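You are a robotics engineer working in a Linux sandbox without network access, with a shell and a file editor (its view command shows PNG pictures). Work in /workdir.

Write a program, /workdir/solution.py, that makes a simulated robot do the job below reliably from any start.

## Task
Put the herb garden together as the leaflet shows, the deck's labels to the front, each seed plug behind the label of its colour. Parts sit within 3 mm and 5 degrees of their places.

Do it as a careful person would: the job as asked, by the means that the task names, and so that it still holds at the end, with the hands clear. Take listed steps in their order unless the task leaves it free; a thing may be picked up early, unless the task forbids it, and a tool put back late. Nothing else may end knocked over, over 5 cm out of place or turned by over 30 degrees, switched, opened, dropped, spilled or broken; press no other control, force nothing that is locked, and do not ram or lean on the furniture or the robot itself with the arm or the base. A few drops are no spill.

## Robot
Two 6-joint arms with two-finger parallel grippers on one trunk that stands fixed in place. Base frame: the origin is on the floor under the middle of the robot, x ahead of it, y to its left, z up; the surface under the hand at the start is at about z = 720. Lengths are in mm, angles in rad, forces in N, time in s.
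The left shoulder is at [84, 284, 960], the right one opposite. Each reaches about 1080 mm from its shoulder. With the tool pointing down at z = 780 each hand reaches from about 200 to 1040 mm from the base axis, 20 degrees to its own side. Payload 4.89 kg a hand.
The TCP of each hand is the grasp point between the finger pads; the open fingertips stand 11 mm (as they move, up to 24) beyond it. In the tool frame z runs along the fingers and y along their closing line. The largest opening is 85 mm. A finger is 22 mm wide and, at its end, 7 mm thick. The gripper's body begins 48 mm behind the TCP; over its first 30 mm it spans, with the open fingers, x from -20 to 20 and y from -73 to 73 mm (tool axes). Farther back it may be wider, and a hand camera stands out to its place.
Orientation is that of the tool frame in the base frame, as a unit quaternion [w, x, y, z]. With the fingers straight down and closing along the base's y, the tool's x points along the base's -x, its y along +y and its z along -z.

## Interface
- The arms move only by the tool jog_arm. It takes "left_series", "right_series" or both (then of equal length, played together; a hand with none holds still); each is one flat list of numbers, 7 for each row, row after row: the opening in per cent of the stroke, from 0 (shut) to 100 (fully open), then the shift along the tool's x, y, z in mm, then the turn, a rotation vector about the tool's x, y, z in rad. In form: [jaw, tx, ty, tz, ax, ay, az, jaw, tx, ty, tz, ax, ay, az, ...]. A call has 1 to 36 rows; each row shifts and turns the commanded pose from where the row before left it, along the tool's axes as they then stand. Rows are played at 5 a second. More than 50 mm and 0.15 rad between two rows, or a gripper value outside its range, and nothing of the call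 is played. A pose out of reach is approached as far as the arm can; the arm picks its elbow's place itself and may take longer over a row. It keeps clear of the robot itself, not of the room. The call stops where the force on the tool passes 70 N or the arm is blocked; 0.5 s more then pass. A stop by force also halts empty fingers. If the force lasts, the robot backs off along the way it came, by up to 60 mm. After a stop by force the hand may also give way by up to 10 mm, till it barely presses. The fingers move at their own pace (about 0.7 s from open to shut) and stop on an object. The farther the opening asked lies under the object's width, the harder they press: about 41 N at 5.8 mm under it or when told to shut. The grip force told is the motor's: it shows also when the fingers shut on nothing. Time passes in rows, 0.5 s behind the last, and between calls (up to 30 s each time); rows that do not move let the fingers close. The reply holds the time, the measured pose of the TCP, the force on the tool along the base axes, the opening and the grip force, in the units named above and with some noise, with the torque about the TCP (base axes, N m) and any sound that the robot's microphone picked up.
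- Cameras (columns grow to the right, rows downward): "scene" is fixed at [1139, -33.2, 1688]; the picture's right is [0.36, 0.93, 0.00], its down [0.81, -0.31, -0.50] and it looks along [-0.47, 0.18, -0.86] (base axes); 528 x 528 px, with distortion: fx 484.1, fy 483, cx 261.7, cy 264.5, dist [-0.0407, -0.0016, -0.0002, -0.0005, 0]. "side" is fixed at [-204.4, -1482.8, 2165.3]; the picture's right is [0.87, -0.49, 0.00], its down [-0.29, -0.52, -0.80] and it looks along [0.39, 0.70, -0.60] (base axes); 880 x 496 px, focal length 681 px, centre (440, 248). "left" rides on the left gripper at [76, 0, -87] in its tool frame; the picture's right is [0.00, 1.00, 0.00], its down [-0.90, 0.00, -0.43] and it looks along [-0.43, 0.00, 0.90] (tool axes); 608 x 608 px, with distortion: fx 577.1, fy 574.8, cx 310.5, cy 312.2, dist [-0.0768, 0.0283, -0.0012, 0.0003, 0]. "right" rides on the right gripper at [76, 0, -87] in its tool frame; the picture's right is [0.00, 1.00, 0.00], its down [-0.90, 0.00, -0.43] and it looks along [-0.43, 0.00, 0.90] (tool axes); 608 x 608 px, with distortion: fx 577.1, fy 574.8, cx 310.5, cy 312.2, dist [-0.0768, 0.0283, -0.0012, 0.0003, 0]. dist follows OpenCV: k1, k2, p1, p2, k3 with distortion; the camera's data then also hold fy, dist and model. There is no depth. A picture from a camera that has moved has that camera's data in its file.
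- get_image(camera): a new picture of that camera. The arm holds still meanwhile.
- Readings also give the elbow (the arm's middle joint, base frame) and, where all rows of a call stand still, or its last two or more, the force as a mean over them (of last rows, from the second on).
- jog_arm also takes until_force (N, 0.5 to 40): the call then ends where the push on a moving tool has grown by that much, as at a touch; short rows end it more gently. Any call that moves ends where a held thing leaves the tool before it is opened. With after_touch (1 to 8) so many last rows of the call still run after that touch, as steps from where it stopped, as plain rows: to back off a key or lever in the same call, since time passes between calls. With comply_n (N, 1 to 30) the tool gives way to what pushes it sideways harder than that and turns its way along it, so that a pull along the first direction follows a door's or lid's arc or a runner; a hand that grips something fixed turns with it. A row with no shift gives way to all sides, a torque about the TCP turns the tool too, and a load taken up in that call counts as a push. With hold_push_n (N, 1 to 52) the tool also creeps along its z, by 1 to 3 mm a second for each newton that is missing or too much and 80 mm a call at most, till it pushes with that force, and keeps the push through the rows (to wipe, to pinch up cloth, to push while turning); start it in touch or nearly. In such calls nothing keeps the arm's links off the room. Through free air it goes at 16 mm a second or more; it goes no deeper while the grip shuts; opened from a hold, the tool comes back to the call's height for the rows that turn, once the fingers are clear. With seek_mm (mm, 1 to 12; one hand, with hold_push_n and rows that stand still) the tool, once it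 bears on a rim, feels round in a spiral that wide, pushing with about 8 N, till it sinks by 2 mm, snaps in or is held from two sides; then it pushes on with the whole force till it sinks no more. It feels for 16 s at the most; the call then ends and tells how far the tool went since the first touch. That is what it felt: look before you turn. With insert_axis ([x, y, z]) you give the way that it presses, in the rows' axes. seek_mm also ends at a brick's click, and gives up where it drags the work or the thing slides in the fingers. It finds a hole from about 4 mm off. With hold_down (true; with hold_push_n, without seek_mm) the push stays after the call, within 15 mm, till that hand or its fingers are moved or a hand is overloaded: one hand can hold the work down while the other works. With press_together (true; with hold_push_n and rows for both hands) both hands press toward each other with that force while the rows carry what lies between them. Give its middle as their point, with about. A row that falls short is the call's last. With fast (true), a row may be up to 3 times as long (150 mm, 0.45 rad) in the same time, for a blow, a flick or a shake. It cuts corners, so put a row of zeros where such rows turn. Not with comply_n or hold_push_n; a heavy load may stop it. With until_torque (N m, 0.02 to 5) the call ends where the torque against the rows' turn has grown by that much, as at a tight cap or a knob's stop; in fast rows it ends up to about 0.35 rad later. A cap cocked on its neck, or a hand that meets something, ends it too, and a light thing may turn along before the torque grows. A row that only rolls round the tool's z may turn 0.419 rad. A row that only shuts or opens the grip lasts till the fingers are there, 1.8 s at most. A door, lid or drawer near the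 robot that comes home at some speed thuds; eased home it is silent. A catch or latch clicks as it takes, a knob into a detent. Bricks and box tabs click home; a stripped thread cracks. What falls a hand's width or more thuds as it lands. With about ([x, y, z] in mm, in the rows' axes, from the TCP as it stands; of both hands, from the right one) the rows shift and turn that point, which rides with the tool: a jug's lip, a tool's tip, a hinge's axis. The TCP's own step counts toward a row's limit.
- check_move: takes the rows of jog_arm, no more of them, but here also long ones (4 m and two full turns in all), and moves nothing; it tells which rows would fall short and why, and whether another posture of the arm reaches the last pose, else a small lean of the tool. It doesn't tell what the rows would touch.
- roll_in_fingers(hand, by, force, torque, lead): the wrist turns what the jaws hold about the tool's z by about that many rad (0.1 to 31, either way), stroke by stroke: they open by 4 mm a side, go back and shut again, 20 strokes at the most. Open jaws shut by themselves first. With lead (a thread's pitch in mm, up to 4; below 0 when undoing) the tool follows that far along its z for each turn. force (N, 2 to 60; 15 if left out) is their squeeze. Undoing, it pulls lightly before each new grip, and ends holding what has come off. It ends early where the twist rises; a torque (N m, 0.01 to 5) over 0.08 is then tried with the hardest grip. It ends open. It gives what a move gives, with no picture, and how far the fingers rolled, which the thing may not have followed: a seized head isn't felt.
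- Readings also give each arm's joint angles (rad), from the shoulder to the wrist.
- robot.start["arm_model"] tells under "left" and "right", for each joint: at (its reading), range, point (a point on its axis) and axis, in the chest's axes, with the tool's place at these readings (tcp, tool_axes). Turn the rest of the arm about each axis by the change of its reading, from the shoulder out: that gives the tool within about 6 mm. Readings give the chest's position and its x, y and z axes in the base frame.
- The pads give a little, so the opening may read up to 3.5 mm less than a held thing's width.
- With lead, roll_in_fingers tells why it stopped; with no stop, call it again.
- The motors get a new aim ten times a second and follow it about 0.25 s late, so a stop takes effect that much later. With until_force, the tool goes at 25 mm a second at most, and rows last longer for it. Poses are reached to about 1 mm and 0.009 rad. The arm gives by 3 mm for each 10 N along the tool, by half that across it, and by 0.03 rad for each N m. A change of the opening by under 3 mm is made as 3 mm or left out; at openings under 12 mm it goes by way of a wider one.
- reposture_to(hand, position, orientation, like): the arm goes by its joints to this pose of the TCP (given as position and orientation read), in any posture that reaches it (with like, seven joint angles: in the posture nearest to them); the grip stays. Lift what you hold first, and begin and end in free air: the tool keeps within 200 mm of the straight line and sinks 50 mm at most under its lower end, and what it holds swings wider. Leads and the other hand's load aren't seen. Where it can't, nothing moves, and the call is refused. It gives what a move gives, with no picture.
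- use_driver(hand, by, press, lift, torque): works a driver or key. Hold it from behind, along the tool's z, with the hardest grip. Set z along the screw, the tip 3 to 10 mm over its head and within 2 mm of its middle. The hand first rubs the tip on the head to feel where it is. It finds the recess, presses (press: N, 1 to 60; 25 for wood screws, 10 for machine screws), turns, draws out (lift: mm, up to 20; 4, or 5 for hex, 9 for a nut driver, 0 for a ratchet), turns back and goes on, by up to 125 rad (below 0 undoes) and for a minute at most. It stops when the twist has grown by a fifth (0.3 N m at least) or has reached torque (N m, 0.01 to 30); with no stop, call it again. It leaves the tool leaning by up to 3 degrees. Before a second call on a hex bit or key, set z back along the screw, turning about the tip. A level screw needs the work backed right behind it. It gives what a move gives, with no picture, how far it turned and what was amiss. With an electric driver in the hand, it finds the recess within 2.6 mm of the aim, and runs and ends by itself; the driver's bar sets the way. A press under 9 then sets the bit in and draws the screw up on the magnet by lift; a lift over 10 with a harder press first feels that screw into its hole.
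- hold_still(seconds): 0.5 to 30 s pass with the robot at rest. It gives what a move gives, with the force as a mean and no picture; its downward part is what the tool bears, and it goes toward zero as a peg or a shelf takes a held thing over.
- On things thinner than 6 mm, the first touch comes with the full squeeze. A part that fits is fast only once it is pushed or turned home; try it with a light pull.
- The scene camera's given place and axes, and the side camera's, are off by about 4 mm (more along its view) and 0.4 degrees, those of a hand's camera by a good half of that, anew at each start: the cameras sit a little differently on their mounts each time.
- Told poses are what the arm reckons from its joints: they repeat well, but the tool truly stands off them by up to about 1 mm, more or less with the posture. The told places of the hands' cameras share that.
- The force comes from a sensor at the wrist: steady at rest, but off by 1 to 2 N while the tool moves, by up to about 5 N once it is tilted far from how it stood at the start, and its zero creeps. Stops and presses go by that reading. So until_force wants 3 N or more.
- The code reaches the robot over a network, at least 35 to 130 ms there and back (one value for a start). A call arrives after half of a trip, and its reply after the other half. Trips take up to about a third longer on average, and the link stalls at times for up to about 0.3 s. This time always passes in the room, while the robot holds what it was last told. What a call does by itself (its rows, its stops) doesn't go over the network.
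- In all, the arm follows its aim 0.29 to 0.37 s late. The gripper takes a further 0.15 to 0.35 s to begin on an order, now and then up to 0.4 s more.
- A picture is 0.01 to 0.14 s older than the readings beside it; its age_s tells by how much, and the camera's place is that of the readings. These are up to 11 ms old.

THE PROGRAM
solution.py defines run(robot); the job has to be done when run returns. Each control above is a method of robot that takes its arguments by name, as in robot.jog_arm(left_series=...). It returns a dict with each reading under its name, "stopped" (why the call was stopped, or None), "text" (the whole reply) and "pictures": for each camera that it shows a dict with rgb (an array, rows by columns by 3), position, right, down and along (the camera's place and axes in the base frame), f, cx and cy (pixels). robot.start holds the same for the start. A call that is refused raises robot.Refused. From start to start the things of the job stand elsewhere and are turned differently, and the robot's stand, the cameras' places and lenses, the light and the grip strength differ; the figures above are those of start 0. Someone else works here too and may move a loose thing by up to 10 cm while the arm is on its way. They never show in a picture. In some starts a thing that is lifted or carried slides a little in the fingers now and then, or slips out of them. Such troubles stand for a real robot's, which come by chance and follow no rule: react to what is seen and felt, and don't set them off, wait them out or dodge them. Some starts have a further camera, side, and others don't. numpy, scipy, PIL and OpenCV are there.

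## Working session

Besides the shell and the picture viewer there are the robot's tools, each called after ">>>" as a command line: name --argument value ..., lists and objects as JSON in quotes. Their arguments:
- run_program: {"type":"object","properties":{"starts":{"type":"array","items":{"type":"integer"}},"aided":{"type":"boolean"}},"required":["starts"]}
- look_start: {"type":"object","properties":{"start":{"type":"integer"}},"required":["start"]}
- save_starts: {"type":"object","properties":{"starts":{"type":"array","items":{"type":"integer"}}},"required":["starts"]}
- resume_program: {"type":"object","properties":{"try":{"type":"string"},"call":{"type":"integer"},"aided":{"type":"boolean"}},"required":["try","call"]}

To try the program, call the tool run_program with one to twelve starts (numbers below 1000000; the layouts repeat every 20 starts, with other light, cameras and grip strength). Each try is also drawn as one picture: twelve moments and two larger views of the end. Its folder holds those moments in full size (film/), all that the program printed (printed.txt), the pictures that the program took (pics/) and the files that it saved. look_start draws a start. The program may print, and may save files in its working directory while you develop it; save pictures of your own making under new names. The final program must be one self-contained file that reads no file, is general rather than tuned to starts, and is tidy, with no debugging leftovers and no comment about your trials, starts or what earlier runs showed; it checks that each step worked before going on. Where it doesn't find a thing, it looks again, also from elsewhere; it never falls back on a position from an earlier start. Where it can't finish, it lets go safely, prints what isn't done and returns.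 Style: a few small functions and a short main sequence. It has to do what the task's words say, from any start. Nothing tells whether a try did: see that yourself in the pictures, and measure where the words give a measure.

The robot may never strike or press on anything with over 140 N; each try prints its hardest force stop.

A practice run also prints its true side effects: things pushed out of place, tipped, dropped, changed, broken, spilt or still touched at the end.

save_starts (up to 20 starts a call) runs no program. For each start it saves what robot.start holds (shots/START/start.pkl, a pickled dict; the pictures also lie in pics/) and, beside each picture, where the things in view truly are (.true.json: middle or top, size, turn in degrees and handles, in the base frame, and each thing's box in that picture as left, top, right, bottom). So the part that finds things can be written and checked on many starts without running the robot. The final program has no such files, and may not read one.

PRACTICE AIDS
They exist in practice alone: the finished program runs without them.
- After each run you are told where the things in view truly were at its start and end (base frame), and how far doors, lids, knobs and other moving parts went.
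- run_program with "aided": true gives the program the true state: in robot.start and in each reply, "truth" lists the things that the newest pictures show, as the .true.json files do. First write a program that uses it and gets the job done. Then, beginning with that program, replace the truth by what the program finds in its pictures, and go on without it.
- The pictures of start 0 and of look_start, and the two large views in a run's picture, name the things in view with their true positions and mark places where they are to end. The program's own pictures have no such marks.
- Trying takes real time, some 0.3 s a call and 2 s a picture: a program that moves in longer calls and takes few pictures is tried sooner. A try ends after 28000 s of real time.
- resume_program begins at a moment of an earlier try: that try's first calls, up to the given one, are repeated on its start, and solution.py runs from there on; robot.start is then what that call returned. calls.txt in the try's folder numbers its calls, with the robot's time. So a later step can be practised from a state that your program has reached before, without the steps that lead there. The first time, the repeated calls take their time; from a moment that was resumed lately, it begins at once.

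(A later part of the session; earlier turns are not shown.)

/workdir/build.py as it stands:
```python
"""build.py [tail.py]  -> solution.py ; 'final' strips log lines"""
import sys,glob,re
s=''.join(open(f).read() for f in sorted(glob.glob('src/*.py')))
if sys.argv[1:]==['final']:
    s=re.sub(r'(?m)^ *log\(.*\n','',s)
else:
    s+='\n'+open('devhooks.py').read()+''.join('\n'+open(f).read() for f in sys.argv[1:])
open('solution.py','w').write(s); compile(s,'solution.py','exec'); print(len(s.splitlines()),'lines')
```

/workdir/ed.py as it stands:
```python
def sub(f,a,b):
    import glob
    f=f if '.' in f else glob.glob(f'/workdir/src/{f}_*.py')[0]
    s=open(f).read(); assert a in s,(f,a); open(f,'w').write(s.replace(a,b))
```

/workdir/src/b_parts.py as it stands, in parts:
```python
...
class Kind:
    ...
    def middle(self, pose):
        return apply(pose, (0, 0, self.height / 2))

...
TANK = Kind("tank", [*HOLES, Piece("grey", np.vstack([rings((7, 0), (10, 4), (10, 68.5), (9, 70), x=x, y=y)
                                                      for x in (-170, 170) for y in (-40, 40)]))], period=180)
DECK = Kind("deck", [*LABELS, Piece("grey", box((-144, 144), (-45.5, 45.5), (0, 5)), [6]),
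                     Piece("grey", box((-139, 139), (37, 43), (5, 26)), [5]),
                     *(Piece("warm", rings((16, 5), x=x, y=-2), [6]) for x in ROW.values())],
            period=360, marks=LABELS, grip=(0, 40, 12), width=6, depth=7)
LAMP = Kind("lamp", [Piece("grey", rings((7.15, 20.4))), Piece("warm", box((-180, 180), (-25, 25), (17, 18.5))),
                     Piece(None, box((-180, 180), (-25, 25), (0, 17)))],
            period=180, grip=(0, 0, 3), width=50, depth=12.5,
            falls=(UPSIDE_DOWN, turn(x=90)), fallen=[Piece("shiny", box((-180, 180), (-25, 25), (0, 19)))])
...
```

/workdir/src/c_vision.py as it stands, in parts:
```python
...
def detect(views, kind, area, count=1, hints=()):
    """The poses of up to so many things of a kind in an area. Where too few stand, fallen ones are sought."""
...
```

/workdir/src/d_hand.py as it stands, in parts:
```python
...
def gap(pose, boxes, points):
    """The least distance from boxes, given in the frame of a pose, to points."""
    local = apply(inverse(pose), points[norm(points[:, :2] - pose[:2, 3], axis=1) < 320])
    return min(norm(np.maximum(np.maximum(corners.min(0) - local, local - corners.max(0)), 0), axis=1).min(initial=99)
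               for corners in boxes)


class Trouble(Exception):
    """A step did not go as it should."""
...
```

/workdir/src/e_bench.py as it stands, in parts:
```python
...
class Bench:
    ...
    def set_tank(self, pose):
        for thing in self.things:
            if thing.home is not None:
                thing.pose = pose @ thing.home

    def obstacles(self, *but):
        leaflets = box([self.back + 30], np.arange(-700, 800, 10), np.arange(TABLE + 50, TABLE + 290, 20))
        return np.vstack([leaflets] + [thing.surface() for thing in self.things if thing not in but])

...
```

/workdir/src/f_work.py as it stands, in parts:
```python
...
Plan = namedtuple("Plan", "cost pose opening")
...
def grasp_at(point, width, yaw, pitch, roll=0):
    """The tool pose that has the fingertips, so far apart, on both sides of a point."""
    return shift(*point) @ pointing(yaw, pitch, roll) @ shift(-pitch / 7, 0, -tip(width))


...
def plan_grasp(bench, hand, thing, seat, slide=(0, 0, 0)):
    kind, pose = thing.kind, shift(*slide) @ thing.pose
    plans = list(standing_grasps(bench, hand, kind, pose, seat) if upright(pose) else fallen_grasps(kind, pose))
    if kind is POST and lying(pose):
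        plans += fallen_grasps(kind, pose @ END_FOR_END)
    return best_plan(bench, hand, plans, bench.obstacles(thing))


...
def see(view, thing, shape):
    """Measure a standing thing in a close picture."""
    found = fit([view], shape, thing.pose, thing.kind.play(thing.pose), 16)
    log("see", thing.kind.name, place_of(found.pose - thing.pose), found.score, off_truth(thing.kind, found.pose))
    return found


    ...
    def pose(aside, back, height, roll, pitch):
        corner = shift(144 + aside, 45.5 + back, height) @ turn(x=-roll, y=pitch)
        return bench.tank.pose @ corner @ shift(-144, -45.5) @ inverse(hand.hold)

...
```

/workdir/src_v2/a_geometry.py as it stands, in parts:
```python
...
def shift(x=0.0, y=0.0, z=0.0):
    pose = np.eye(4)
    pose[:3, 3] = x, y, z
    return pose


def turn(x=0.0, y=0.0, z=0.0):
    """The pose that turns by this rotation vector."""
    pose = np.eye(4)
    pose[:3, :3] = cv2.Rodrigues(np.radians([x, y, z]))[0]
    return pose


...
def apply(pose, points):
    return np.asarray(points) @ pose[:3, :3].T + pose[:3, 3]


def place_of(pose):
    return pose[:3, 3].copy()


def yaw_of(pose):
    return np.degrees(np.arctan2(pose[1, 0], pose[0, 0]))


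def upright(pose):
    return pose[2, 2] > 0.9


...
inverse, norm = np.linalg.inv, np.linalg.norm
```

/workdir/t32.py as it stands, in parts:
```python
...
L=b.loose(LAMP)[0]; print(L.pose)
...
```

```bash
cd /workdir && cat src/d_hand.py src/e_bench.py
```

```text
# ---------------------------------------------------------------- the hands

def pointing(yaw=0.0, pitch=0.0, roll=0.0):
    """The tool pointing down with its camera toward the robot, then swung left, ahead and about the upright."""
    return turn(z=yaw) @ turn(y=-pitch) @ turn(x=roll) @ turn(y=180)


def camera_over(point, distance, yaw=0.0, pitch=0.0):
    """The tool pose that has this point in the middle of the picture."""
    return shift(*point) @ pointing(yaw, pitch) @ shift(0.43 * distance - 76, 0, 87 - 0.9 * distance)


def gap(pose, boxes, points):
    """The least distance from boxes, given in the frame of a pose, to points."""
    local = apply(inverse(pose), points[norm(points[:, :2] - pose[:2, 3], axis=1) < 320])
    return min(norm(np.maximum(np.maximum(corners.min(0) - local, local - corners.max(0)), 0), axis=1).min(initial=99)
               for corners in boxes)


class Trouble(Exception):
    """A step did not go as it should."""


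class Hand:
    """One arm with its gripper and camera."""

    def __init__(self, robot, side):
        self.robot, self.side = robot, side
        self.sign = 1 if side == "left" else -1
        self.shoulder = np.array([60, 420 * self.sign, 960])
        self.rest = shift(300, 450 * self.sign, 1150) @ pointing()
        self.mount = np.eye(4)
        self.load, self.hold, self.source = None, None, None
        self.read(robot.start)
        self.jaw = self.width

    def read(self, reply):
        w, x, y, z = reply[self.side + "_orientation"]
        self.pose = shift(*reply[self.side + "_position"])
        self.pose[:3, :3] = Rotation.from_quat([x, y, z, w]).as_matrix()
        self.width = reply[self.side + "_width"]
        self.force = np.array(reply[self.side + "_wrist_force"])
        self.torque = np.array(reply[self.side + "_torque"])
        if self.load:
            self.load.pose = self.pose @ self.hold

    def bearing(self, pose):
        """The direction of the upright plane in which the arm lies at a tool pose."""
        x, y, _ = apply(pose, WRIST) - self.shoulder
        return np.degrees(np.arctan2(y, x) + self.sign * np.arcsin(134 / max(np.hypot(x, y), 134)))

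    def joint(self, pose):
        """The frame of the wrist's first joint at a tool pose: x along the arm's plane, y outward."""
        frame = turn(z=self.bearing(pose)) * (1, self.sign, 1, 1)
        outward = frame[:3, 1]
        ahead = np.cross(pose[:3, 2], self.sign * outward)
        return shift(*apply(pose, WRIST) - 100 * ahead / norm(ahead) + 134 * outward) @ frame

    def angles(self, pose):
        """Yaw, pitch and roll of a tool pose, the yaw counted so that the wrist never winds up."""
        yaw, pitch, roll = Rotation.from_matrix((pose @ turn(y=180))[:3, :3]).as_euler("ZYX", degrees=True)
        return np.array([self.bearing(pose) + wrap(yaw - self.bearing(pose)), -pitch, roll])

    def slack(self, pose, wall):
        """By how many mm the arm stays within its reach, off the wall on the left, the trunk and the resting arm."""
        joint, wrist = self.joint(pose), apply(pose, WRIST)
        span = norm(place_of(joint) - self.shoulder)
        winding = abs(self.angles(pose)[0] - self.bearing(pose))
        apart = min(norm(wrist[:2] - self.rest[:2, 3] * (1, -1)) - 260, wrist[0] - 225)
        return min(805 - span, span - 190, wall + 45 - apply(joint, (0, 48, 0))[1], 2 * (170 - winding), apart)

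    def room(self, pose, boxes, points):
        """How far these boxes on the tool, the hand and the wrist stay from points."""
        return min(gap(pose, boxes + HAND_BOXES, points), gap(self.joint(pose), ARM_BOXES, points))

    def way(self, start, goal, step):
        """Poses from start to goal, close enough together for one row each."""
        a, b = (np.r_[place_of(pose), self.angles(pose)] for pose in (start, goal))
        count = int(max(norm(b[:3] - a[:3]) / step, abs(b[3:] - a[3:]).sum() / 8)) + 1
        return [shift(*at[:3]) @ pointing(*at[3:]) for at in np.linspace(a, b, count + 1)[1:]]

    def move(self, *goals, step=45, still=2, **options):
        """Go through these poses from where the tool is. Tells why it stopped short, if it did."""
        poses = [self.pose]
        for goal in goals:
            poses += self.way(poses[-1], goal, step)
        poses += poses[-1:] * still
        steps = [inverse(a) @ b for a, b in zip(poses, poses[1:])]
        rows = np.array([[min(self.jaw / 0.85, 100), *place_of(s), *cv2.Rodrigues(s[:3, :3])[0].ravel()]
                         for s in steps]).round(5)
        for first in range(0, len(rows), 36):
            reply = self.robot.jog_arm(**{self.side + "_series": rows[first:first + 36].ravel().tolist()}, **options)
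            self.read(reply)
            if reply["stopped"]:
                return reply["stopped"]
        return None

    def go(self, *goals, **options):
        """The same where nothing should be in the way."""
        stopped = self.move(*goals, **options)
        if stopped or norm(place_of(self.pose - goals[-1])) > 8:
            raise Trouble(f"the {self.side} hand did not get to its goal ({stopped or 'it fell short'})")

    def sink(self, goal, heights):
        """Come down toward a pose in stages, each of which corrects the one before."""
        for height in heights:
            self.go(raised(goal, height), until_force=8)

    def holds(self):
        if self.load and upright(self.source):
            return abs(self.width - self.load.kind.width) < 3
        return bool(self.load) and self.width > self.jaw + 4

    def release(self):
        """Open the fingers a little and draw the hand up."""
        self.load = None
        self.set_jaw(min(self.width + 9, 85))
        self.move(raised(self.pose, 80), step=30)

    def set_jaw(self, width):
        self.jaw = width
        self.move(still=3)

    def look(self):
        view = View(self.robot.get_image(camera=self.side)["pictures"][self.side])
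        view.pose = view.told @ self.mount
        view.hide([apply(self.pose, points) for points in finger_boxes(self.width, 1.5)], 4)
        return view


# ---------------------------------------------------------------- the table and what is on it

class Thing:
    """A part and where it is. Once it is fitted, home is its pose on the tank."""

    def __init__(self, kind, pose, home=None):
        self.kind, self.pose, self.home = kind, pose, home

    def pieces(self):
        return [apply(self.pose, piece.points) for piece in self.kind.shape]

    def surface(self):
        """Points on the walls of upright prisms round its pieces."""
        return np.vstack([np.c_[ring.real, ring.imag, np.full(len(ring), z)]
                          for points in self.pieces() for ring in [footprint(points, 5)]
                          for z in np.arange(points[:, 2].max(), points[:, 2].min() - 1, -12)])


class Bench:
    """Both hands and all that is known of the table."""

    def __init__(self, robot):
        self.hands = self.left, self.right = Hand(robot, "left"), Hand(robot, "right")
        self.tank = Thing(TANK, np.eye(4), home=np.eye(4))
        self.things = [self.tank]
        self.ready = False
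        self.asides = cycle([(0, 0, 0), (30, -40, 0), (-40, -20, -20), (50, 10, -40), (0, -70, 20)])
        self.near, self.back, self.edge, self.wall = 200, 1100, -750, 900

    def loose(self, kind):
        return [thing for thing in self.things if thing.kind is kind and thing.home is None]

    def forget(self, thing):
        self.things.remove(thing)
        raise Trouble(f"the {thing.kind.name} is no longer where it was")

    def set_tank(self, pose):
        for thing in self.things:
            if thing.home is not None:
                thing.pose = pose @ thing.home

    def obstacles(self, *but):
        leaflets = box([self.back + 30], np.arange(-700, 800, 10), np.arange(TABLE + 50, TABLE + 290, 20))
        return np.vstack([leaflets] + [thing.surface() for thing in self.things if thing not in but])

    def travel(self, hand, goal, exact=True):
        """Go to a pose, over whatever stands on the way, with the other arm drawn back."""
        for other in self.hands:
            if other is not hand and goal is not hand.rest and norm(place_of(other.pose - other.rest)) > 30:
                self.travel(other, other.rest)
        boxes = finger_boxes(hand.width) + finger_boxes(max(hand.jaw, hand.width))
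        boxes += [apply(hand.hold, hand.load.kind.points)] if hand.load else []
        points = self.obstacles(hand.load)
        while not exact and hand.room(goal, boxes, points) < 20:
            goal = raised(goal, 10)
        for level in np.arange(min(hand.pose[2, 3], goal[2, 3]), TABLE + 520, 20):
            ends = [raised(pose, max(level - pose[2, 3], 0)) for pose in (hand.pose, goal)]
            if all(hand.room(pose, boxes, points) > 25 for pose in hand.way(*ends, 20)):
                break
        hand.go(*ends, goal)

    def look_from(self, hand, pose):
        """Take a picture from a pose, or from as far above it as there is room."""
        self.travel(hand, pose, exact=False)
        return hand.look()

    def overview(self):
        """Pictures of the whole table, by hand, from other places each time. Once it is known, also behind the tank."""
        views, aside = {}, shift(*next(self.asides))
        for hand, outer, roll, inner in ((self.right, -330, 0, -20), (self.left, 340, 14, 150)):
            hand.jaw = 85
            stations = ((450, outer, -25, roll), (560, outer, -5, roll), (560, inner, -5, 0), (450, inner, -25, 0))
            cameras = [aside @ shift(x, y, 1275) @ pointing(0, pitch, lean) for x, y, pitch, lean in stations]
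            poses = [camera @ shift(-76, 0, 87) for camera in cameras]
            if self.ready:
                behind = place_of(self.tank.pose) + (80, 90 * hand.sign, 0)
                poses += [pose for pitch in (-25, -15, -5) for pose in [camera_over(behind, 380, 0, pitch)]
                          if hand.slack(pose, self.wall) > 10][:1]
            views[hand] = [self.look_from(hand, pose) for pose in poses]
        return views

    def find_all(self, views, kind, count, area):
        """Note the things of a kind that are on the table, and blank them out of the pictures."""
        return self.note(views, kind, detect(views, kind, area, count) if count else [])

    def note(self, views, kind, poses):
        found = [Thing(kind, pose) for pose in poses]
        for view, thing in product(views, found):
            view.hide(thing.pieces(), 3)
        self.things += found
        return found

    def find_tank(self, views):
        poses = detect(views, TANK, ((200, 1100), (-700, 900)))
        if not poses:
            raise Trouble("the tank is not to be seen")
        self.set_tank(poses[0] @ turn(z=180 * (poses[0][:3, 0] @ self.tank.pose[:3, 0] < 0)))

    def take_stock(self, views, kinds, slop):
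        """Find the tank, the table's borders and one loose thing for each of these kinds."""
        views = [copy(view) for view in views]
        for view in views:
            view.slop = slop
        self.find_tank(views)
        self.things = [thing for thing in self.things if thing.home is not None]
        for view, thing in product(views, self.things):
            view.hide(thing.pieces(), 3)
        x, y, _ = place_of(self.tank.pose)
        self.back = border(views, "grey", ((x + 100, 1100), (y - 300, y + 300)), TABLE, 0)
        for kind in (DECK, LAMP):
            self.find_all(views, kind, kinds.count(kind), ((200, self.back + 20), (-700, 900)))
        self.wall = border(views, "grey", ((330, x + 50), (450, 900)), TABLE + 37, 1)
        self.edge = border(views, "warm", ((350, 650), (-300, -750)), TABLE, 1)
        self.near = border(views, "warm", ((320, 200), (340, 480)), TABLE, 0)
        area = (self.near, self.back + 20), (self.edge, self.wall)
        for stand in self.find_all(views, STAND, 1, area):
            fits = [fit(views, POST.shape, stand.pose @ shift(x, 0, 4.5), (3, 3, 0, 0, 0, 0), 6) for x in (-30, 30)]
            log("posts", np.array([(post.score, post.count) for post in fits]).ravel())
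            self.note(views, POST, [found.pose for found in fits if found.score > 0.4])
        for kind in (POT, *PLUGS.values(), POST, DOME):
            self.find_all(views, kind, max(kinds.count(kind) - len(self.loose(kind)), 0), area)
        log("borders", self.back, self.wall, self.edge, self.near)

    def calibrate(self, hand, views):
        """Find how the camera truly sits on a hand, from the tank's post holes seen from many sides."""
        rounds = [[camera_over(apply(self.tank.pose, (x, 0, 70)), distance, yaw)
                   for yaw, distance in ((-60, 280), (-60, 160), (0, 160), (60, 160), (60, 280))] for x in SOCKETS]
        points, fingers = self.obstacles(), finger_boxes(85)
        stations = max(rounds, key=lambda poses: sum(min(hand.slack(pose, self.wall), 40) * 3
                                                     + min(hand.room(pose, fingers, points), 40) for pose in poses))
        views = views + [self.look_from(hand, pose) for pose in stations if hand.slack(pose, self.wall) > 0]
        edges = [find_edges(view, HOLES, fit([view], HOLES, self.tank.pose, (10, 10, 3, 0, 0, 2), 24).pose, 3)
                 for view in views]
        strength = np.concatenate([edge.strength for edge in edges])

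        def errors(unknown):
            for view in views:
                view.pose = view.told @ nudge(unknown[:6])
            return np.concatenate([misfit(view, edge, self.tank.pose @ nudge(unknown[6:]))
                                   for view, edge in zip(views, edges)])

        unknown = np.zeros(12)
        for scale in (20, 3, 1):
            unknown = solve(errors, strength, (3, 3, 3, 0.5, 0.5, 0.5, 9, 9, 0, 0, 0, 5), scale, unknown)
        log("calibrate", hand.side, unknown, np.mean(strength * (abs(errors(unknown)) < 2)), len(views))
        if np.mean(strength * (abs(errors(unknown)) < 2)) < 0.6:
            raise Trouble("the tank is not where it was seen")
        hand.mount = nudge(unknown[:6])
        self.tank.pose = self.tank.pose @ nudge(unknown[6:])

    def find_front(self):
        """The tank's front is the side with the gauge."""
        pose = self.tank.pose @ turn(z=180 * (yaw_of(self.tank.pose) > 0))
        gauge = apply(pose, GAUGE[0].points.mean(0))
        views = [self.look_from(self.right, camera_over(gauge, 280, 0, pitch)) for pitch in (0, 20)]
        score = max(fit([view], GAUGE, pose, (2, 2, 0, 0, 0, 0), 6).score for view in views)
        log("front", score)
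        self.set_tank(pose @ turn(z=180 * (score < 0.4)))

    def survey(self, kinds):
        """Look the table over for these kinds. The first time, also true up the cameras and find the tank's front."""
        views = self.overview()
        if not self.ready:
            self.take_stock(views[self.left] + views[self.right], [DECK, LAMP], slop=8)
            for hand in self.hands:
                self.calibrate(hand, views[hand])
            self.find_front()
            self.ready = True
        self.take_stock(views[self.left] + views[self.right], kinds, slop=3)
```

```bash
cd /workdir && cat src/f_work.py
```

```text
# ---------------------------------------------------------------- planning a grasp

Plan = namedtuple("Plan", "cost pose opening")


def best_plan(bench, hand, plans, points, limit=99):
    """The cheapest plan under a limit, counting in how little room it leaves hand and arm on the way down."""
    best = Plan(limit, None, 0)
    for cost, pose, opening in sorted(plans, key=lambda plan: plan.cost):
        if cost > best.cost:
            break
        room = min(hand.slack(raised(pose, up), bench.wall) for up in (0, 90))
        for up in (0, 45, 90):
            room = min(room, hand.room(raised(pose, up), finger_boxes(opening), points)) if room > 1 else 0
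        cost += max(12 - room, 0) ** 2 / 8
        if room > 1 and cost < best.cost:
            best = Plan(cost, pose, opening)
    return best


def grasp_at(point, width, yaw, pitch, roll=0):
    """The tool pose that has the fingertips, so far apart, on both sides of a point."""
    return shift(*point) @ pointing(yaw, pitch, roll) @ shift(-pitch / 7, 0, -tip(width))


def standing_grasps(bench, hand, kind, pose, seat):
    """Grasps from above. Those are cheapest in which the hand also reaches the seat."""
    yaws = wrap(yaw_of(pose) + np.array([0, 180])) if kind.period else np.arange(-150, 151, 15)
    for pitch in (0, 15, -15, 30, -30):
        there = grasp_at(apply(bench.tank.pose @ seat, kind.grip), kind.width, -50 * hand.sign, pitch)
        cost = abs(pitch) / 4 + 7 * (hand.slack(raised(there, 90), bench.wall) < 15)
        for yaw in yaws:
            grasp = grasp_at(apply(pose, kind.grip), kind.width, yaw, pitch)
            yield Plan(cost + abs(yaw + 5 * hand.sign) / 60, grasp, kind.width + 14)


def leans(kind, pose):
    """Ways to take a fallen part: such that a quarter turn of the hand raises its top, or, dearer, only to carry it."""
    middle, heading = kind.middle(pose), np.degrees(np.arctan2(pose[1, 2], pose[0, 2]))
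    top = middle if kind.period else np.maximum(apply(pose, kind.grip), (-np.inf, -np.inf, TABLE + 0.8 * kind.size))
    headings = [heading] if lying(pose) else range(0, 360, 30)
    if kind.period and abs(pose[2, 0]) < 0.5:
        headings = yaw_of(pose), yaw_of(pose) + 180
    for yaw in headings:
        yield from ((0, top, yaw + 180, 40, 0), (0, top, yaw, -50, 0))
    if not kind.period:
        for side, pitch, roll in product(range(0, 360, 180 if kind.long else 30), (0, 25, -25), (0, 14, -14, 28, -28)):
            cost = 12 + 3 * bool(side % 180) + 3 * bool(side % 90) + abs(pitch) / 25 + roll ** 2 / 100
            yield from ((cost, point, heading + side, pitch, roll) for point in (middle, top)[:1 + kind.long])


def fallen_grasps(kind, pose):
    """Those grasps, as deep as the table lets the fingers go."""
    for cost, point, yaw, pitch, roll in leans(kind, pose):
        grasp = grasp_at(point, kind.width, yaw, pitch, roll)
        opening = 14 + 2 * abs(apply(inverse(grasp) @ pose, kind.points)[:, 1]).max()
        fingers = apply(grasp, np.vstack(finger_boxes(opening) + finger_boxes(min(kind.width, opening - 14))))
        spare = (fingers[:, 2].min() - TABLE - 0.5) / -grasp[2, 2]
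        if spare > 0:
            yield Plan(cost + abs(wrap(yaw)) / 60, grasp @ shift(z=min(spare, 0.3 * kind.width)), opening)


def plan_grasp(bench, hand, thing, seat, slide=(0, 0, 0)):
    kind, pose = thing.kind, shift(*slide) @ thing.pose
    plans = list(standing_grasps(bench, hand, kind, pose, seat) if upright(pose) else fallen_grasps(kind, pose))
    if kind is POST and lying(pose):
        plans += fallen_grasps(kind, pose @ END_FOR_END)
    return best_plan(bench, hand, plans, bench.obstacles(thing))


def choose(bench, kind, seat):
    """The hand and the thing of a kind that go best together."""
    def cost(pair):
        hand, thing = pair
        across = max(-hand.sign * (thing.pose[1, 3] + bench.tank.pose[1, 3]), 0)
        way = norm(place_of(hand.pose - thing.pose))
        return plan_grasp(bench, hand, thing, seat).cost + across / 200 + way / 500

    if not bench.loose(kind):
        raise Trouble(f"no {kind.name} is to be seen")
    return min(product(bench.hands, bench.loose(kind)), key=cost)


# ---------------------------------------------------------------- picking

def see(view, thing, shape):
    """Measure a standing thing in a close picture."""
    found = fit([view], shape, thing.pose, thing.kind.play(thing.pose), 16)
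    log("see", thing.kind.name, place_of(found.pose - thing.pose), found.score, off_truth(thing.kind, found.pose))
    return found


def confirm(bench, view, thing):
    """Make sure that a standing thing is still in its place, unless another one hides it."""
    sight = np.linspace(place_of(view.pose), apply(thing.pose, thing.kind.grip), 20)[:-3, None]
    found = see(view, thing, thing.kind.marks)
    moved = found.score < 0.4 or norm(place_of(found.pose - thing.pose)) > 4
    if moved and norm(bench.obstacles(thing) - sight, axis=2).min() > 15:
        bench.forget(thing)


def examine(bench, hand, thing):
    """Look round a thing's place, from above and from two sides, for where and how it rests."""
    kind, spot = thing.kind, thing.kind.middle(thing.pose)
    stations = [camera_over(spot, 240 + kind.size + kind.height, *angles) for angles in ((-50, 5), (0, -25), (50, 5))]
    hand.jaw = 85
    views = [bench.look_from(hand, pose) for pose in stations if hand.slack(pose, bench.wall) > 0]
    for view in views:
        view.slop = 3
        view.hide([points for other in bench.things if other is not thing for points in other.pieces()], 3)
    poses = views and detect(views, kind, spot[:2, None] + np.array([-1, 1]) * (110 + kind.size), hints=[thing.pose])
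    log("EXAMINE", kind.name, len(views), *(x for pose in poses for x in (place_of(pose - thing.pose), pose[:3, 2], off_truth(kind, pose))))
    if not poses:
        bench.forget(thing)
    thing.pose = poses[0]


def locate(bench, hand, thing, seat):
    """Measure a thing from over its grasp, and look more thoroughly if it does not stand there plainly."""
    kind, plan = thing.kind, plan_grasp(bench, hand, thing, seat)
    if upright(thing.pose) and plan.pose is not None:
        hand.jaw = plan.opening
        view = bench.look_from(hand, plan.pose @ shift(z=-90 - kind.size * bool(kind.period)))
        found = see(view, thing, kind.shape if kind is DOME else kind.marks)
        if found.score > 0.68:
            thing.pose = found.pose
            return
    examine(bench, hand, thing)


def make_room(bench, hand, thing, seat):
    """Slide the deck or the lamp, with the fingertips on it, to where the hand can take it."""
    kind, others = thing.kind, bench.obstacles(thing)
    for length, angle in product((20, 35, 50, 70), (180, 225, 135, 270, 90, 315, 45, 0)):
        slide = length * turn(z=angle)[:3, 0]
        free = all(gap(shift(*slide * share) @ thing.pose, [kind.points], others) > 8 for share in (0.5, 1))
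        if free and plan_grasp(bench, hand, thing, seat, slide).cost < 3:
            break
    else:
        return
    spots = [(0, 0, 20)] if kind is LAMP else [(0, -33, 5), (0, 21, 5)]
    plans = [Plan(abs(pitch) / 4 + abs(yaw) / 60, grasp_at(apply(thing.pose, spot), 85, yaw, pitch), 85)
             for spot, pitch, yaw in product(spots, (0, 15, -15), wrap(yaw_of(thing.pose) + np.array([90, -90])))]
    touch = best_plan(bench, hand, plans, others).pose
    log("make room", kind.name, slide, touch)
    if touch is None:
        return
    hand.jaw = 85
    confirm(bench, bench.look_from(hand, touch @ shift(z=-250)), thing)
    hand.go(raised(touch, 35))
    hand.sink(touch, [6])
    confirm(bench, hand.look(), thing)
    hand.move(raised(touch, -4), step=2, until_force=4)
    hand.move(still=3, hold_push_n=10)
    hand.move(shift(*slide) @ hand.pose, step=5, still=0, hold_push_n=10)
    hand.go(raised(hand.pose, 50))
    thing.pose = shift(*slide) @ thing.pose


def check_hold(hand):
    """See that the part is still in the fingers and how it sits there now. Gives the picture of what lies behind."""
    kind = hand.load.kind
    if not hand.holds():
        raise Trouble(f"the {kind.name} has slipped out of the hand")
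    view = hand.look()
    spread = np.r_[0.3, 1, 5, np.array([0.3, 3, 0.3]) * kind.long]
    fits = [fit([view], kind.marks, raised(hand.load.pose, -drop), spread, 16, hand.pose @ shift(z=15))
            for drop in (0, 7, 14, 21)]
    seen = max(fits, key=lambda found: found.score + 0.15 * (found is fits[0]))
    log("hold", inverse(hand.pose) @ seen.pose @ inverse(hand.hold), seen.score, hand.width, off_truth(kind, seen.pose))
    if seen.score > 0.7:
        hand.load.pose, hand.hold = seen.pose, inverse(hand.pose) @ seen.pose
    view.hide(hand.load.pieces(), 8)
    return view


def approach(bench, hand, plan):
    hand.jaw = plan.opening
    bench.travel(hand, raised(plan.pose, 40))
    hand.sink(plan.pose, (15, 0))


def take(hand, thing, grasp):
    """Close the fingers that have come down round a thing, and lift it."""
    if thing.kind is POST and apply(inverse(thing.pose), place_of(grasp))[2] < POST.height / 2:
        thing.pose = thing.pose @ END_FOR_END
    hand.set_jaw(max(thing.kind.width - 10, 0) if upright(thing.pose) else 0)
    hand.load, hand.source = thing, thing.pose
    hand.hold = inverse(shift(*place_of(hand.pose - grasp)) @ grasp) @ thing.pose
    if not hand.holds():
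        raise Trouble(f"the fingers have missed the {thing.kind.name}")
    hand.go(raised(hand.pose, 60), step=20)
    check_hold(hand)


def pick(bench, kind, seat):
    """Take up a thing of a kind. Tells the hand that holds it."""
    hand, thing = choose(bench, kind, seat)
    if kind.period and plan_grasp(bench, hand, thing, seat).cost > 5:
        make_room(bench, hand, thing, seat)
    locate(bench, hand, thing, seat)
    plan = plan_grasp(bench, hand, thing, seat)
    if plan.pose is None:
        raise Trouble(f"there is no room to take the {kind.name}")
    log("PICK", kind.name, hand.side, place_of(thing.pose), thing.pose[:3, 2], plan.cost, hand.angles(plan.pose))
    approach(bench, hand, plan)
    if upright(thing.pose):
        confirm(bench, hand.look(), thing)
    take(hand, thing, plan.pose)
    return hand


def set_down(bench, hand, pose):
    """Lower the part in the hand to a pose on the table, and let go once it bears."""
    goal = pose @ inverse(hand.hold)
    bench.travel(hand, raised(goal, 45))
    hand.sink(goal, [35])
    hand.move(raised(goal, -5), step=3, until_force=5)
    hand.load.pose = pose
    hand.release()


def set_aside(bench, hand):
    """Set the part down where there is room for either hand. A fallen one gets a quarter turn toward upright."""
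    kind, points = hand.load.kind, bench.obstacles(hand.load)
    _, pitch, roll = hand.angles(hand.pose)
    if abs(pitch) > 35:
        pitch -= np.sign(pitch) * np.degrees(np.arccos(max(hand.load.pose[2, 2], 0)))
    xs, ys = np.arange(max(bench.near + 100, 340), bench.back - 60, 35), np.arange(bench.edge + 90, 470, 35)
    options = []
    for yaw in range(-135, 136, 45):
        rest = kind.on_table(pointing(yaw, pitch, roll * (abs(roll) > 5)) @ hand.hold)
        for x, y in product(xs, ys):
            free = min(gap(shift(x, y) @ rest, [kind.points], points), 70)
            cost = (70 - free) ** 3 / 5000 + np.hypot(x - 520, y) / 100 + abs(yaw) / 60
            options += [(cost, shift(x, y) @ rest)] * int(free > 15)

    def easy(hand, plans):
        return best_plan(bench, hand, plans, points, limit=3).pose is not None

    for _, pose in sorted(options, key=lambda option: option[0]):
        if easy(hand, [Plan(0, pose @ inverse(hand.hold), min(hand.width + 20, 85))]):
            if upright(pose) or any(easy(other, fallen_grasps(kind, pose)) for other in bench.hands):
                log("ASIDE", kind.name, place_of(pose), hand.angles(pose @ inverse(hand.hold)), pose[:3, 2], gap(pose, [kind.points], points))
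                return set_down(bench, hand, pose)
    raise Trouble(f"there is no room to set the {kind.name} down")


# ---------------------------------------------------------------- fitting

def plan_seat(bench, hand, seat):
    """The best tool pose for the part in its seat, of all that the part's shape allows."""
    kind = hand.load.kind
    poses = [bench.tank.pose @ seat @ turn(z=spin) @ inverse(hand.hold) for spin in range(0, 360, kind.period or 10)]
    plans = [Plan(abs(hand.angles(pose)[0] + 5 * hand.sign) / 30, pose, kind.width + 9) for pose in poses]
    under = [thing for thing in bench.things if thing.home is not None and norm((thing.home - seat)[:2, 3]) < 1]
    return best_plan(bench, hand, plans, bench.obstacles(hand.load, *under)).pose


def measure_tank(bench, views, marks, seat):
    found = fit(views, marks, bench.tank.pose, (5, 5, 0, 0, 0, 1), 24, bench.tank.pose @ seat)
    log("aim", inverse(bench.tank.pose) @ found.pose, found.score, found.count, off_truth(TANK, found.pose))
    if found.score > 0.5:
        bench.set_tank(found.pose)
    return found.score > 0.5


def aim(bench, hand, seat):
    """Measure the tank anew, by the marks next to a seat and with the hand that brings the part."""
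    kind = hand.load.kind
    marks = {DECK: HOLES, POST: HOLES, LAMP: POST_TOPS}.get(kind, FITTED_LABELS)
    stations = [(-125, -75, 100), (125, -75, 100)] if kind.period else [(30 * (kind is POST), 0, kind.depth + 35)]
    views = []
    for station in stations:
        bench.travel(hand, bench.tank.pose @ shift(*station) @ seat @ inverse(hand.hold), exact=False)
        views.append(check_hold(hand))
    if not measure_tank(bench, views, marks, seat):
        raise Trouble("the tank is no longer where it was")


def lead_deck(bench, hand):
    """Dip a back corner of the deck into the tank, bring it to the end wall and the back wall, and level it."""
    def pose(aside, back, height, roll, pitch):
        corner = shift(144 + aside, 45.5 + back, height) @ turn(x=-roll, y=pitch)
        return bench.tank.pose @ corner @ shift(-144, -45.5) @ inverse(hand.hold)

    hand.go(pose(-3, -3, 100, 7, 2))
    for step in ((-3, -3, 84, 7, 2), (-3, -3, 75, 7, 2), (-3, -3, 66, 7, 2), (1.5, -3, 66, 7, 2),
                 (1.8, -3, 66.5, 7, 0), (1.5, 2.3, 66.5, 7, 0), (1.5, 2.8, 65, 0, 0)):
        check_hold(hand)
        hand.go(pose(*step), step=2, until_force=15)
        log("lead", step, inverse(pose(*step)) @ hand.pose, hand.force, hand.torque)


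def line_up(hand, pose):
    """Bring the part just over a pose. The last stages only shift it, so the play in the wrist stays as it is."""
    hand.go(raised(pose, 35) @ inverse(hand.hold))
    hand.sink(pose @ inverse(hand.hold), [15])
    if hand.load.kind.long:
        check_hold(hand)
        hand.sink(pose @ inverse(hand.hold), [11])
    for height in (7, 5, 3):
        hand.go(shift(*place_of(raised(pose, height) - hand.load.pose)) @ hand.pose, until_force=8)
        log("line", inverse(pose) @ hand.load.pose)
        if norm((pose - hand.load.pose)[:2, 3]) < 0.5:
            break


def insert(bench, hand, pose):
    """Lower the part until it bears, feeling round where it catches on a rim. Tells whether it got to this pose."""
    def proud():
        return (hand.pose - pose @ inverse(hand.hold))[2, 3]

    kind = hand.load.kind
    if kind is DECK:
        lead_deck(bench, hand)
    else:
        line_up(hand, raised(pose, kind.depth))
    bears = hand.move(raised(hand.pose, -proud() - 7), step=2.5, until_force=5)
    log("insert", bool(bears), place_of(hand.pose - pose @ inverse(hand.hold)), hand.width)
    if proud() > 2.2:
        check_hold(hand)
    if proud() > 2.2 and kind not in (DECK, POST):
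        hand.move(still=3, hold_push_n=8, seek_mm=3, insert_axis=(-hand.pose[2, :3]).tolist())
        log("SEEK", place_of(hand.pose - pose @ inverse(hand.hold)))
    return bears and hand.holds() and -4 < proud() < (3 if kind.period else 5.5)


def feel_top(hand, thing):
    """By how much a round part stands proud of its seat, felt with the fingertips on its top."""
    hand.jaw, (yaw, pitch, _) = thing.kind.width - 16, hand.angles(hand.pose)
    touch = grasp_at(apply(thing.pose, (0, 0, thing.kind.height + abs(pitch) / 8)), hand.jaw, yaw, pitch)
    hand.go(raised(touch, 20), step=20)
    hand.move(raised(touch, -8), step=3, until_force=4)
    proud = hand.pose[2, 3] - touch[2, 3]
    hand.go(raised(touch, 50))
    return proud


def sits(bench, hand, thing, seat):
    """Whether a part that has been let go is in its seat. Deck and lamp are looked at, the others are felt."""
    kind, thing.pose = thing.kind, bench.tank.pose @ seat
    if not kind.period:
        proud = feel_top(hand, thing)
        log("after", proud)
        thing.pose = raised(thing.pose, max(proud, 0))
        return -4 < proud < 3
    view = bench.look_from(hand, camera_over(place_of(thing.pose), 400))
    measure_tank(bench, [view], HOLES, seat)
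    found = fit([view], kind.marks, bench.tank.pose @ seat, (2, 2, 2, 1, 1, 0.5), 8)
    error = inverse(bench.tank.pose @ seat) @ found.pose
    log("after", error, found.score, off_truth(kind, thing.pose))
    thing.pose = found.pose
    return found.score > 0.5 and norm(place_of(error)) < 3 and error[2, 2] > np.cos(np.radians(3))


def place(bench, hand, seat):
    """Fit the part in the hand and let go. If it does not sit, have another go, a post each time a little aside."""
    thing, kind = hand.load, hand.load.kind
    for aside in np.array([(0, 0), (0, 0), (0, 2), (0, -2), (1.7, 1), (-1.7, -1), (1.7, -1), (-1.7, 1)]):
        aim(bench, hand, seat)
        if not insert(bench, hand, bench.tank.pose @ shift(*aside * (kind is POST)) @ seat):
            log("CAUGHT", kind.name)
            continue
        yaw, pitch, _ = hand.angles(hand.pose)
        hand.release()
        if sits(bench, hand, thing, seat):
            thing.home, thing.pose = seat, bench.tank.pose @ seat
            log(snap(kind.name))
            return
        log("AFTERBAD")
        grasp = grasp_at(apply(thing.pose, kind.grip), kind.width, yaw, pitch)
        approach(bench, hand, Plan(0, grasp, kind.width + 10))
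        take(hand, thing, grasp)
    raise Trouble(f"the {kind.name} has not found its seat")


def assemble(bench, kind, seat):
    """Bring one part from the table to its seat, by way of a free spot where it takes a new grip or the other hand."""
    for _ in range(5):
        hand = pick(bench, kind, seat)
        tool = plan_seat(bench, hand, seat) if upright(hand.source) else None
        if tool is not None:
            return place(bench, hand, inverse(bench.tank.pose) @ tool @ hand.hold)
        set_aside(bench, hand)
    raise Trouble(f"there is no room to fit the {kind.name}")


def let_go(bench):
    """Set down what a hand still holds, and forget the place of what it has lost."""
    for hand in bench.hands:
        with suppress(Trouble):
            if hand.holds() and hand.load.kind is POST:
                set_aside(bench, hand)
            if hand.holds():
                set_down(bench, hand, hand.source)
        if hand.holds():
            hand.move(raised(hand.pose, TABLE - hand.pose[2, 3]), step=4, until_force=5)
        if hand.load or hand.pose[2, 3] < TABLE + 300:
            bench.things = [thing for thing in bench.things if thing is not hand.load]
            hand.release()


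def run(robot):
    bench, todo, failures = Bench(robot), list(LEAFLET), 0
    log(resume(bench, todo))
    while todo and failures < 6:
        kinds = [kind for kind, _ in todo]
        try:
            if failures > 1 or not bench.ready or len(bench.loose(kinds[0])) < kinds.count(kinds[0]):
                bench.survey(kinds)
                log(snap("survey"))
            assemble(bench, *todo[0])
            todo, failures = todo[1:], 0
        except (Trouble, robot.Refused) as trouble:
            log("TROUBLE", trouble)
            print(f"Trouble: {trouble}")
            failures += 1
            let_go(bench)
    for hand in bench.hands:
        with suppress(Trouble):
            bench.travel(hand, hand.rest)
    print("Not fitted: " + ", ".join(kind.name for kind, _ in todo) if todo else "The herb garden is put together.")
```

```bash
cd /workdir && cat devhooks.py; echo ------; cat x3.py; echo ------; cat x6.py; echo -----; cat x7.py; echo -----; cat t32.py; echo ----; cat sm.py; echo ----; cat lg.py; echo ----; cat show.py; echo; cat ed.py; ls runs | tail -30
```

```text
import pickle, traceback
np.set_printoptions(precision=2, suppress=True, linewidth=250)
STATE = {'n': 0, 't': 0}
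def p6(T): return np.r_[place_of(T), np.degrees(cv2.Rodrigues(T[:3, :3])[0].ravel())]
def log(*a):
    a = [p6(x) if getattr(x, 'shape', 0) == (4, 4) else round(float(x), 2) if isinstance(x, (float, np.floating)) else x for x in a]
    with open('log.txt', 'a') as f: print(f"[{STATE['n']} {STATE['t']:.0f}s]", *(' '.join(str(x).split()) for x in a), file=f)
class Spy:
    def __init__(s, robot): s.r = robot; s.start = robot.start; s.Refused = robot.Refused
    def __getattr__(s, name):
        def call(**kw):
            r = getattr(s.r, name)(**kw); STATE['n'] += 1; STATE['t'] = r.get('clock', STATE['t']); STATE['last'] = r; STATE['truth'] = r.get('truth') if name == 'get_image' else STATE.get('truth')
            with open('calls_full.txt', 'a') as f:
                print(STATE['n'], name, {k: (len(v) // 7 if 'series' in k else v) for k, v in kw.items()}, r.get('stopped'), '|', ' ; '.join(l.replace('left_', '').replace('right_', '') for l in r['text'].splitlines() if not l.startswith(('chest', 'right' if 'left_series' in kw else 'left')) and 'elbow' not in l and 'orientation' not in l and 'stops so' not in l and 'joint' not in l and name != 'get_image'), file=f)
            return r
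        return call
_look = Hand.look
SHOTS = {}
def _spy_look(self):
    v = _look(self)
    SHOTS[STATE['n']] = dict(side=self.side, tool=self.pose, width=self.width, mount=self.mount, hold=self.hold, load=self.load and self.load.kind.name,
                             things=[(t.kind.name, t.pose, t.home) for t in STATE['bench'].things], truth=STATE.get('truth'))
    return v
Hand.look = _spy_look
_init = Bench.__init__
def _spy_init(self, robot):
    _init(self, Spy(robot)); STATE['bench'] = self
Bench.__init__ = _spy_init
KINDS = {k.name: k for k in (TANK, DECK, LAMP, STAND, POT, DOME, POST, *PLUGS.values())}
SNAPS = {}
def snap(tag=''):
    b = STATE['bench']
    SNAPS[STATE['n']] = dict(things=[(t.kind.name, t.pose, t.home) for t in b.things], back=b.back, wall=b.wall, near=b.near, edge=b.edge,
        hands=[(h.mount, h.jaw, h.hold, b.things.index(h.load) if h.load else None) for h in b.hands])
    return 'SNAP ' + tag
def off_truth(kind, pose):
    c = apply(pose, (0, 0, kind.height / 2)); ts = [t for t in STATE.get('truth') or [] if all(w in t['name'] for w in kind.name.split())]
    if not ts: return ''
    t = min(ts, key=lambda t: norm(t['centre'] - c)); return f"truth-me {(t['centre'] - c).round(1)} tilt {t.get('tilt')}" + (f" yaw {wrap(t['yaw'] - yaw_of(pose)):.1f}" if kind.period else '')
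def restore(b, run, n):
    d = pickle.load(open(f'/workdir/runs/{run}/state.pkl', 'rb'))[0][n]; STATE['n'] = n
    b.things = []
    for name, pose, home in d['things']:
        t = Thing(KINDS[name], pose); t.home = home; b.things.append(t)
    b.tank = b.things[0]; b.ready = True; b.back, b.wall = d["back"], d["wall"]; b.near, b.edge = d.get("near", 250), d.get("edge", -450)
    for h, (m, j, hold, load) in zip(b.hands, d['hands']):
        h.mount, h.jaw, h.hold, h.load = m, j, hold, None if load is None else b.things[load]
RESUME = None
def resume(b, todo):
    if RESUME:
        restore(b, *RESUME); del todo[:sum(t.home is not None for t in b.things) - 1]
    return 'begin'
def guarded(f):
    def run(robot):
        try: f(robot)
        except Exception: log(traceback.format_exc()); print("EXC")
        pickle.dump((SNAPS, SHOTS), open('state.pkl', 'wb'))
    return run
if 'run' in globals(): run = guarded(run)
------
DROPS={0,1,7,2}
def layout(robot):
    d=[norm(np.array(pickle.load(open(f'/workdir/shots/{i}/start.pkl','rb'))['left_position'])-robot.start['left_position']) for i in range(20)]
    return int(np.argmin(d)) if min(d)<5 else -1
_aim=aim; DONE=set()
def aim(b,h,seat):
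    i=layout(b.left.robot); n=sum(t.home is not None for t in b.things)-1; k=h.load.kind
    if i not in DROPS or n in DONE or n not in (4,8,10,14,16,17): return _aim(b,h,seat)
    DONE.add(n); rng=np.random.default_rng(i*100+n); pts=b.obstacles(h.load); x0,y0,_=place_of(h.pose)
    spots=[(x,y) for x in np.arange(max(b.back-400,400),b.back-80,20) for y in np.arange(max(b.edge+200,-450),450,20) if y*h.sign>-100]
    s=max(spots,key=lambda s:min(norm(pts[:,:2]-s,axis=1).min(),120 if k is POST else 70)-np.hypot(s[0]-x0,s[1]-y0)/20)
    pitch={POST:8,POT:25,DOME:-30}.get(k,-55); yaw=rng.uniform(-40,40)
    b.travel(h,grasp_at((*s,TABLE+k.grip[2]+rng.uniform(15,50)),k.width,yaw,pitch),exact=False)
    h.set_jaw(85); log('DROPPED',k.name,np.array(s)); raise Trouble('test drop '+k.name)
------
LEAFLET=LEAFLET[:1]+LEAFLET[-3:]
_ts=Bench.take_stock
ALL=[DECK]+[POT]*5+list(PLUGS.values())+[DOME]*5
Bench.take_stock=lambda s,v,k,slop: _ts(s,v,k if slop==8 else k+ALL[1:],slop)
-----
RESUME=('022_start13',159)
-----
from dev import *
import dev
class R: pass
r,n='022_start13',159
S=shots(r); ns=list(S); ns=ns[ns.index(n)-9:ns.index(n)+1]
ro=R(); ro.start=pickle.load(open('shots/0/start.pkl','rb')); b=Bench(ro)
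b.things=[Thing(KINDS[a],P,h) for a,P,h in S[n]['things'] if h is not None]; b.tank=b.things[0]
t0=time.time(); b.take_stock([shot(r,m,S) for m in ns],[k for k,_ in LEAFLET[1:16]]+[LAMP],3); print(time.time()-t0)
L=b.loose(LAMP)[0]; print(L.pose)
for h in b.hands: print(plan_grasp(b,h,L,shift(z=196)).cost, plan_grasp(b,h,L,shift(z=196),(-50,0,0)).cost)
----
"""sm.py prefix : one-glance summary of runs"""
import sys,glob,re,subprocess
for d in sorted(glob.glob(f'runs/{sys.argv[1]}*'),key=lambda d:int(d.split('start')[1])):
    L=open(d+'/log.txt').read(); print('==',d[5:],'fitted',len(re.findall(r'SNAP (?!survey)',L)),'borders',re.findall(r'borders (\d+)\S* (\d+)',L)[:1],flush=True)
    subprocess.run(f"python3 lg.py {d[5:]} 0 9999 '{sys.argv[2] if len(sys.argv)>2 else 'TROUBLE|SEEK|AFTERBAD'}' | cut -c1-130",shell=True)
----
"""lg.py run from to [regex]"""
import sys,re
r,a,b=sys.argv[1],int(sys.argv[2]),int(sys.argv[3]); pat=sys.argv[4] if len(sys.argv)>4 else ''
for l in open(f'runs/{r}/log.txt'):
    m=re.match(r'\[(\d+) (\d+)s\] +(.*)',l)
    if not m: print(l[:200].rstrip()); continue
    if a<=int(m[1])<=b and re.search(pat,m[3]):
        s=re.sub(r'\[[^\]]*\]',lambda q:re.sub(r'-?\d+\.\d*(e[-+]\d+)?',lambda x:('%g'%(round(float(x[0]),1)+0)),q[0]).replace('[ ','[').replace(' ]',']'),m[3])
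        print(m[1],s.replace('truth-me','T').replace(' tilt 0','').replace('; the commanded pose is now the measured one','')[:400])
----
"""show.py run cols scale n1 n2 ... : pictures by my call number, with the load drawn"""
from dev import *
r=sys.argv[1]; S=shots(r); ims=[]
for a in sys.argv[4:]:
    n=int(a.rstrip('d')); v=shot(r,n,S); im=v.raw
    if a.endswith('d'):
        for name,P,home in v.info['things']: im=draw(v,KINDS[name].shape,P,im)
    im=im[::-1,::-1].copy(); cv2.putText(im,str(n),(280,600),0,0.8,(0,255,255),2); ims.append(im)
mont('v/a.png',ims,int(sys.argv[2]),float(sys.argv[3]),False)

def sub(f,a,b):
    import glob
    f=f if '.' in f else glob.glob(f'/workdir/src/{f}_*.py')[0]
    s=open(f).read(); assert a in s,(f,a); open(f,'w').write(s.replace(a,b))
019_start10
019_start11
019_start4
019_start7
019_start8
019_start9
020_start0
020_start1
020_start13
020_start14
020_start15
020_start16
020_start17
020_start18
020_start19
020_start2
020_start7
021_start17
022_start100
022_start102
022_start103
022_start105
022_start106
022_start109
022_start11
022_start112
022_start114
022_start13
022_start17
022_start18
```

```bash
cd /workdir && python3 - <<'E'
from ed import sub
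sub('f','''    spots = [(0, 0, 20)] if kind is LAMP else [(0, -33, 5), (0, 21, 5)]
    plans = [Plan(abs(pitch) / 4 + abs(yaw) / 60, grasp_at(apply(thing.pose, spot), 85, yaw, pitch), 85)
''','''    top = (*kind.middle(thing.pose)[:2], apply(thing.pose, kind.points)[:, 2].max())
    spots = apply(thing.pose, [(0, -33, 5), (0, 21, 5)]) if kind is DECK else [top]
    plans = [Plan(abs(pitch) / 4 + abs(yaw) / 60, grasp_at(spot, 85, yaw, pitch), 85)
''')
sub('f','''    """Make sure that a standing thing is still in its place, unless another one hides it."""''','''    """Make sure that a thing is still in its place, unless another one hides it."""''')
sub('f','''    found = see(view, thing, thing.kind.marks)
''','''    found = see(view, thing, thing.kind.marks if upright(thing.pose) else thing.kind.fallen)
''')
sub('f','''"""Measure a standing thing in a close picture."""''','''"""Measure a thing on the table in a close picture."""''')
sub('e','''        poses = detect(views, TANK, ((200, 1100), (-700, 900)))
        if not poses:
            raise Trouble("the tank is not to be seen")
        self.set_tank(poses[0] @ turn(z=180 * (poses[0][:3, 0] @ self.tank.pose[:3, 0] < 0)))
''','''        poses = detect(views, TANK, ((200, 1100), (-700, 900)), hints=[self.tank.pose] * self.ready)
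        if poses:
            self.set_tank(poses[0] @ turn(z=180 * (poses[0][:3, 0] @ self.tank.pose[:3, 0] < 0)))
        elif len(self.fitted()) == 1:
            raise Trouble("the tank is not to be seen")
''')
sub('e','''        self.things = [thing for thing in self.things if thing.home is not None]
        for view, thing in product(views, self.things):''','''        self.things = self.fitted()
        for view, thing in product(views, self.things):''')
sub('e','''    def forget(self, thing):''','''    def fitted(self):
        """The tank and what is on it."""
        return [thing for thing in self.things if thing.home is not None]

    def forget(self, thing):''')
sub('e','''        for thing in self.things:
            if thing.home is not None:
                thing.pose = pose @ thing.home
''','''        for thing in self.fitted():
            thing.pose = pose @ thing.home
''')
sub('f','''[thing for thing in bench.things if thing.home is not None and norm((thing.home - seat)[:2, 3]) < 1]''','''[thing for thing in bench.fitted() if norm((thing.home - seat)[:2, 3]) < 1]''')
E
python3 build.py x6.py x7.py; cat >> t32.py <<'E'
others=b.obstacles(L)
for h in b.hands:
  for length, angle in product((20, 35, 50, 70), (180, 225, 135, 270, 90, 315, 45, 0)):
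    slide = length * turn(z=angle)[:3, 0]
    g=[gap(shift(*slide * share) @ L.pose, [LAMP.points], others) for share in (0,0.5, 1)]
    if min(g[1:])>3: print(h.side,length,angle,np.array(g),plan_grasp(b,h,L,shift(z=196),slide).cost)
for t in b.things: print(t.kind.name,place_of(t.pose),round(yaw_of(t.pose)))
E
python3 t32.py; ls runs/022_start13
```

```text
1228 lines
detect tank [0.6] [1.]
detect lamp [0.98 0.61 0.61] [-1. -1. -1.]
detect stand [0.95] [1.]
posts [  0.    71.     0.06 148.  ]
detect pot [1.   1.   0.99 0.92 0.6  0.55] [1.   1.   1.   1.   0.22 0.22]
detect green plug [0.77] [0.]
detect purple plug [1.] [1.]
detect yellow plug [0.99] [1.]
detect orange plug [1.] [1.]
detect blue plug [1.] [1.]
detect dome [1. 1. 1. 1. 1.] [1. 1. 1. 1. 1.]
borders 730.9770310832504 652.3489932885906 -544.6308724832214 200.0
15.170301675796509
[[  0.15  -0.99  -0.   434.45]
 [ -0.99  -0.15   0.   122.75]
 [ -0.     0.    -1.   740.4 ]
 [  0.     0.     0.     1.  ]]
99 1.3562738788483482
99 1.3562738788483482
tank [537.97  75.88 720.  ] -91
deck [537.97  75.88 783.  ] -91
post [540.07 237.87 758.5 ] 49
post [535.87 -86.1  758.5 ] 49
lamp [434.45 122.75 740.4 ] -81
stand [657.68 341.79 720.  ] 56
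pot [348.26 261.19 720.  ] 0
pot [467.04 384.74 720.  ] 0
pot [673.26 157.28 720.  ] 0
pot [460.43 609.58 720.  ] 0
pot [428.63 192.2  732.04] 5
green plug [351.51 -74.29 732.4 ] -173
purple plug [ 621.88 -157.33  720.  ] 0
yellow plug [ 546.62 -149.01  720.  ] 0
orange plug [ 469.02 -207.37  720.  ] 0
blue plug [ 397.08 -113.69  720.  ] 0
dome [ 362.14 -206.05  720.  ] 0
dome [ 593.12 -404.38  720.  ] 0
dome [ 435.72 -480.52  720.  ] 0
dome [ 587.15 -262.82  720.  ] 0
dome [ 453.12 -338.68  720.  ] 0
calls.txt
calls_full.txt
film
film.png
log.txt
pics
printed.txt
solution.py
state.pkl
```

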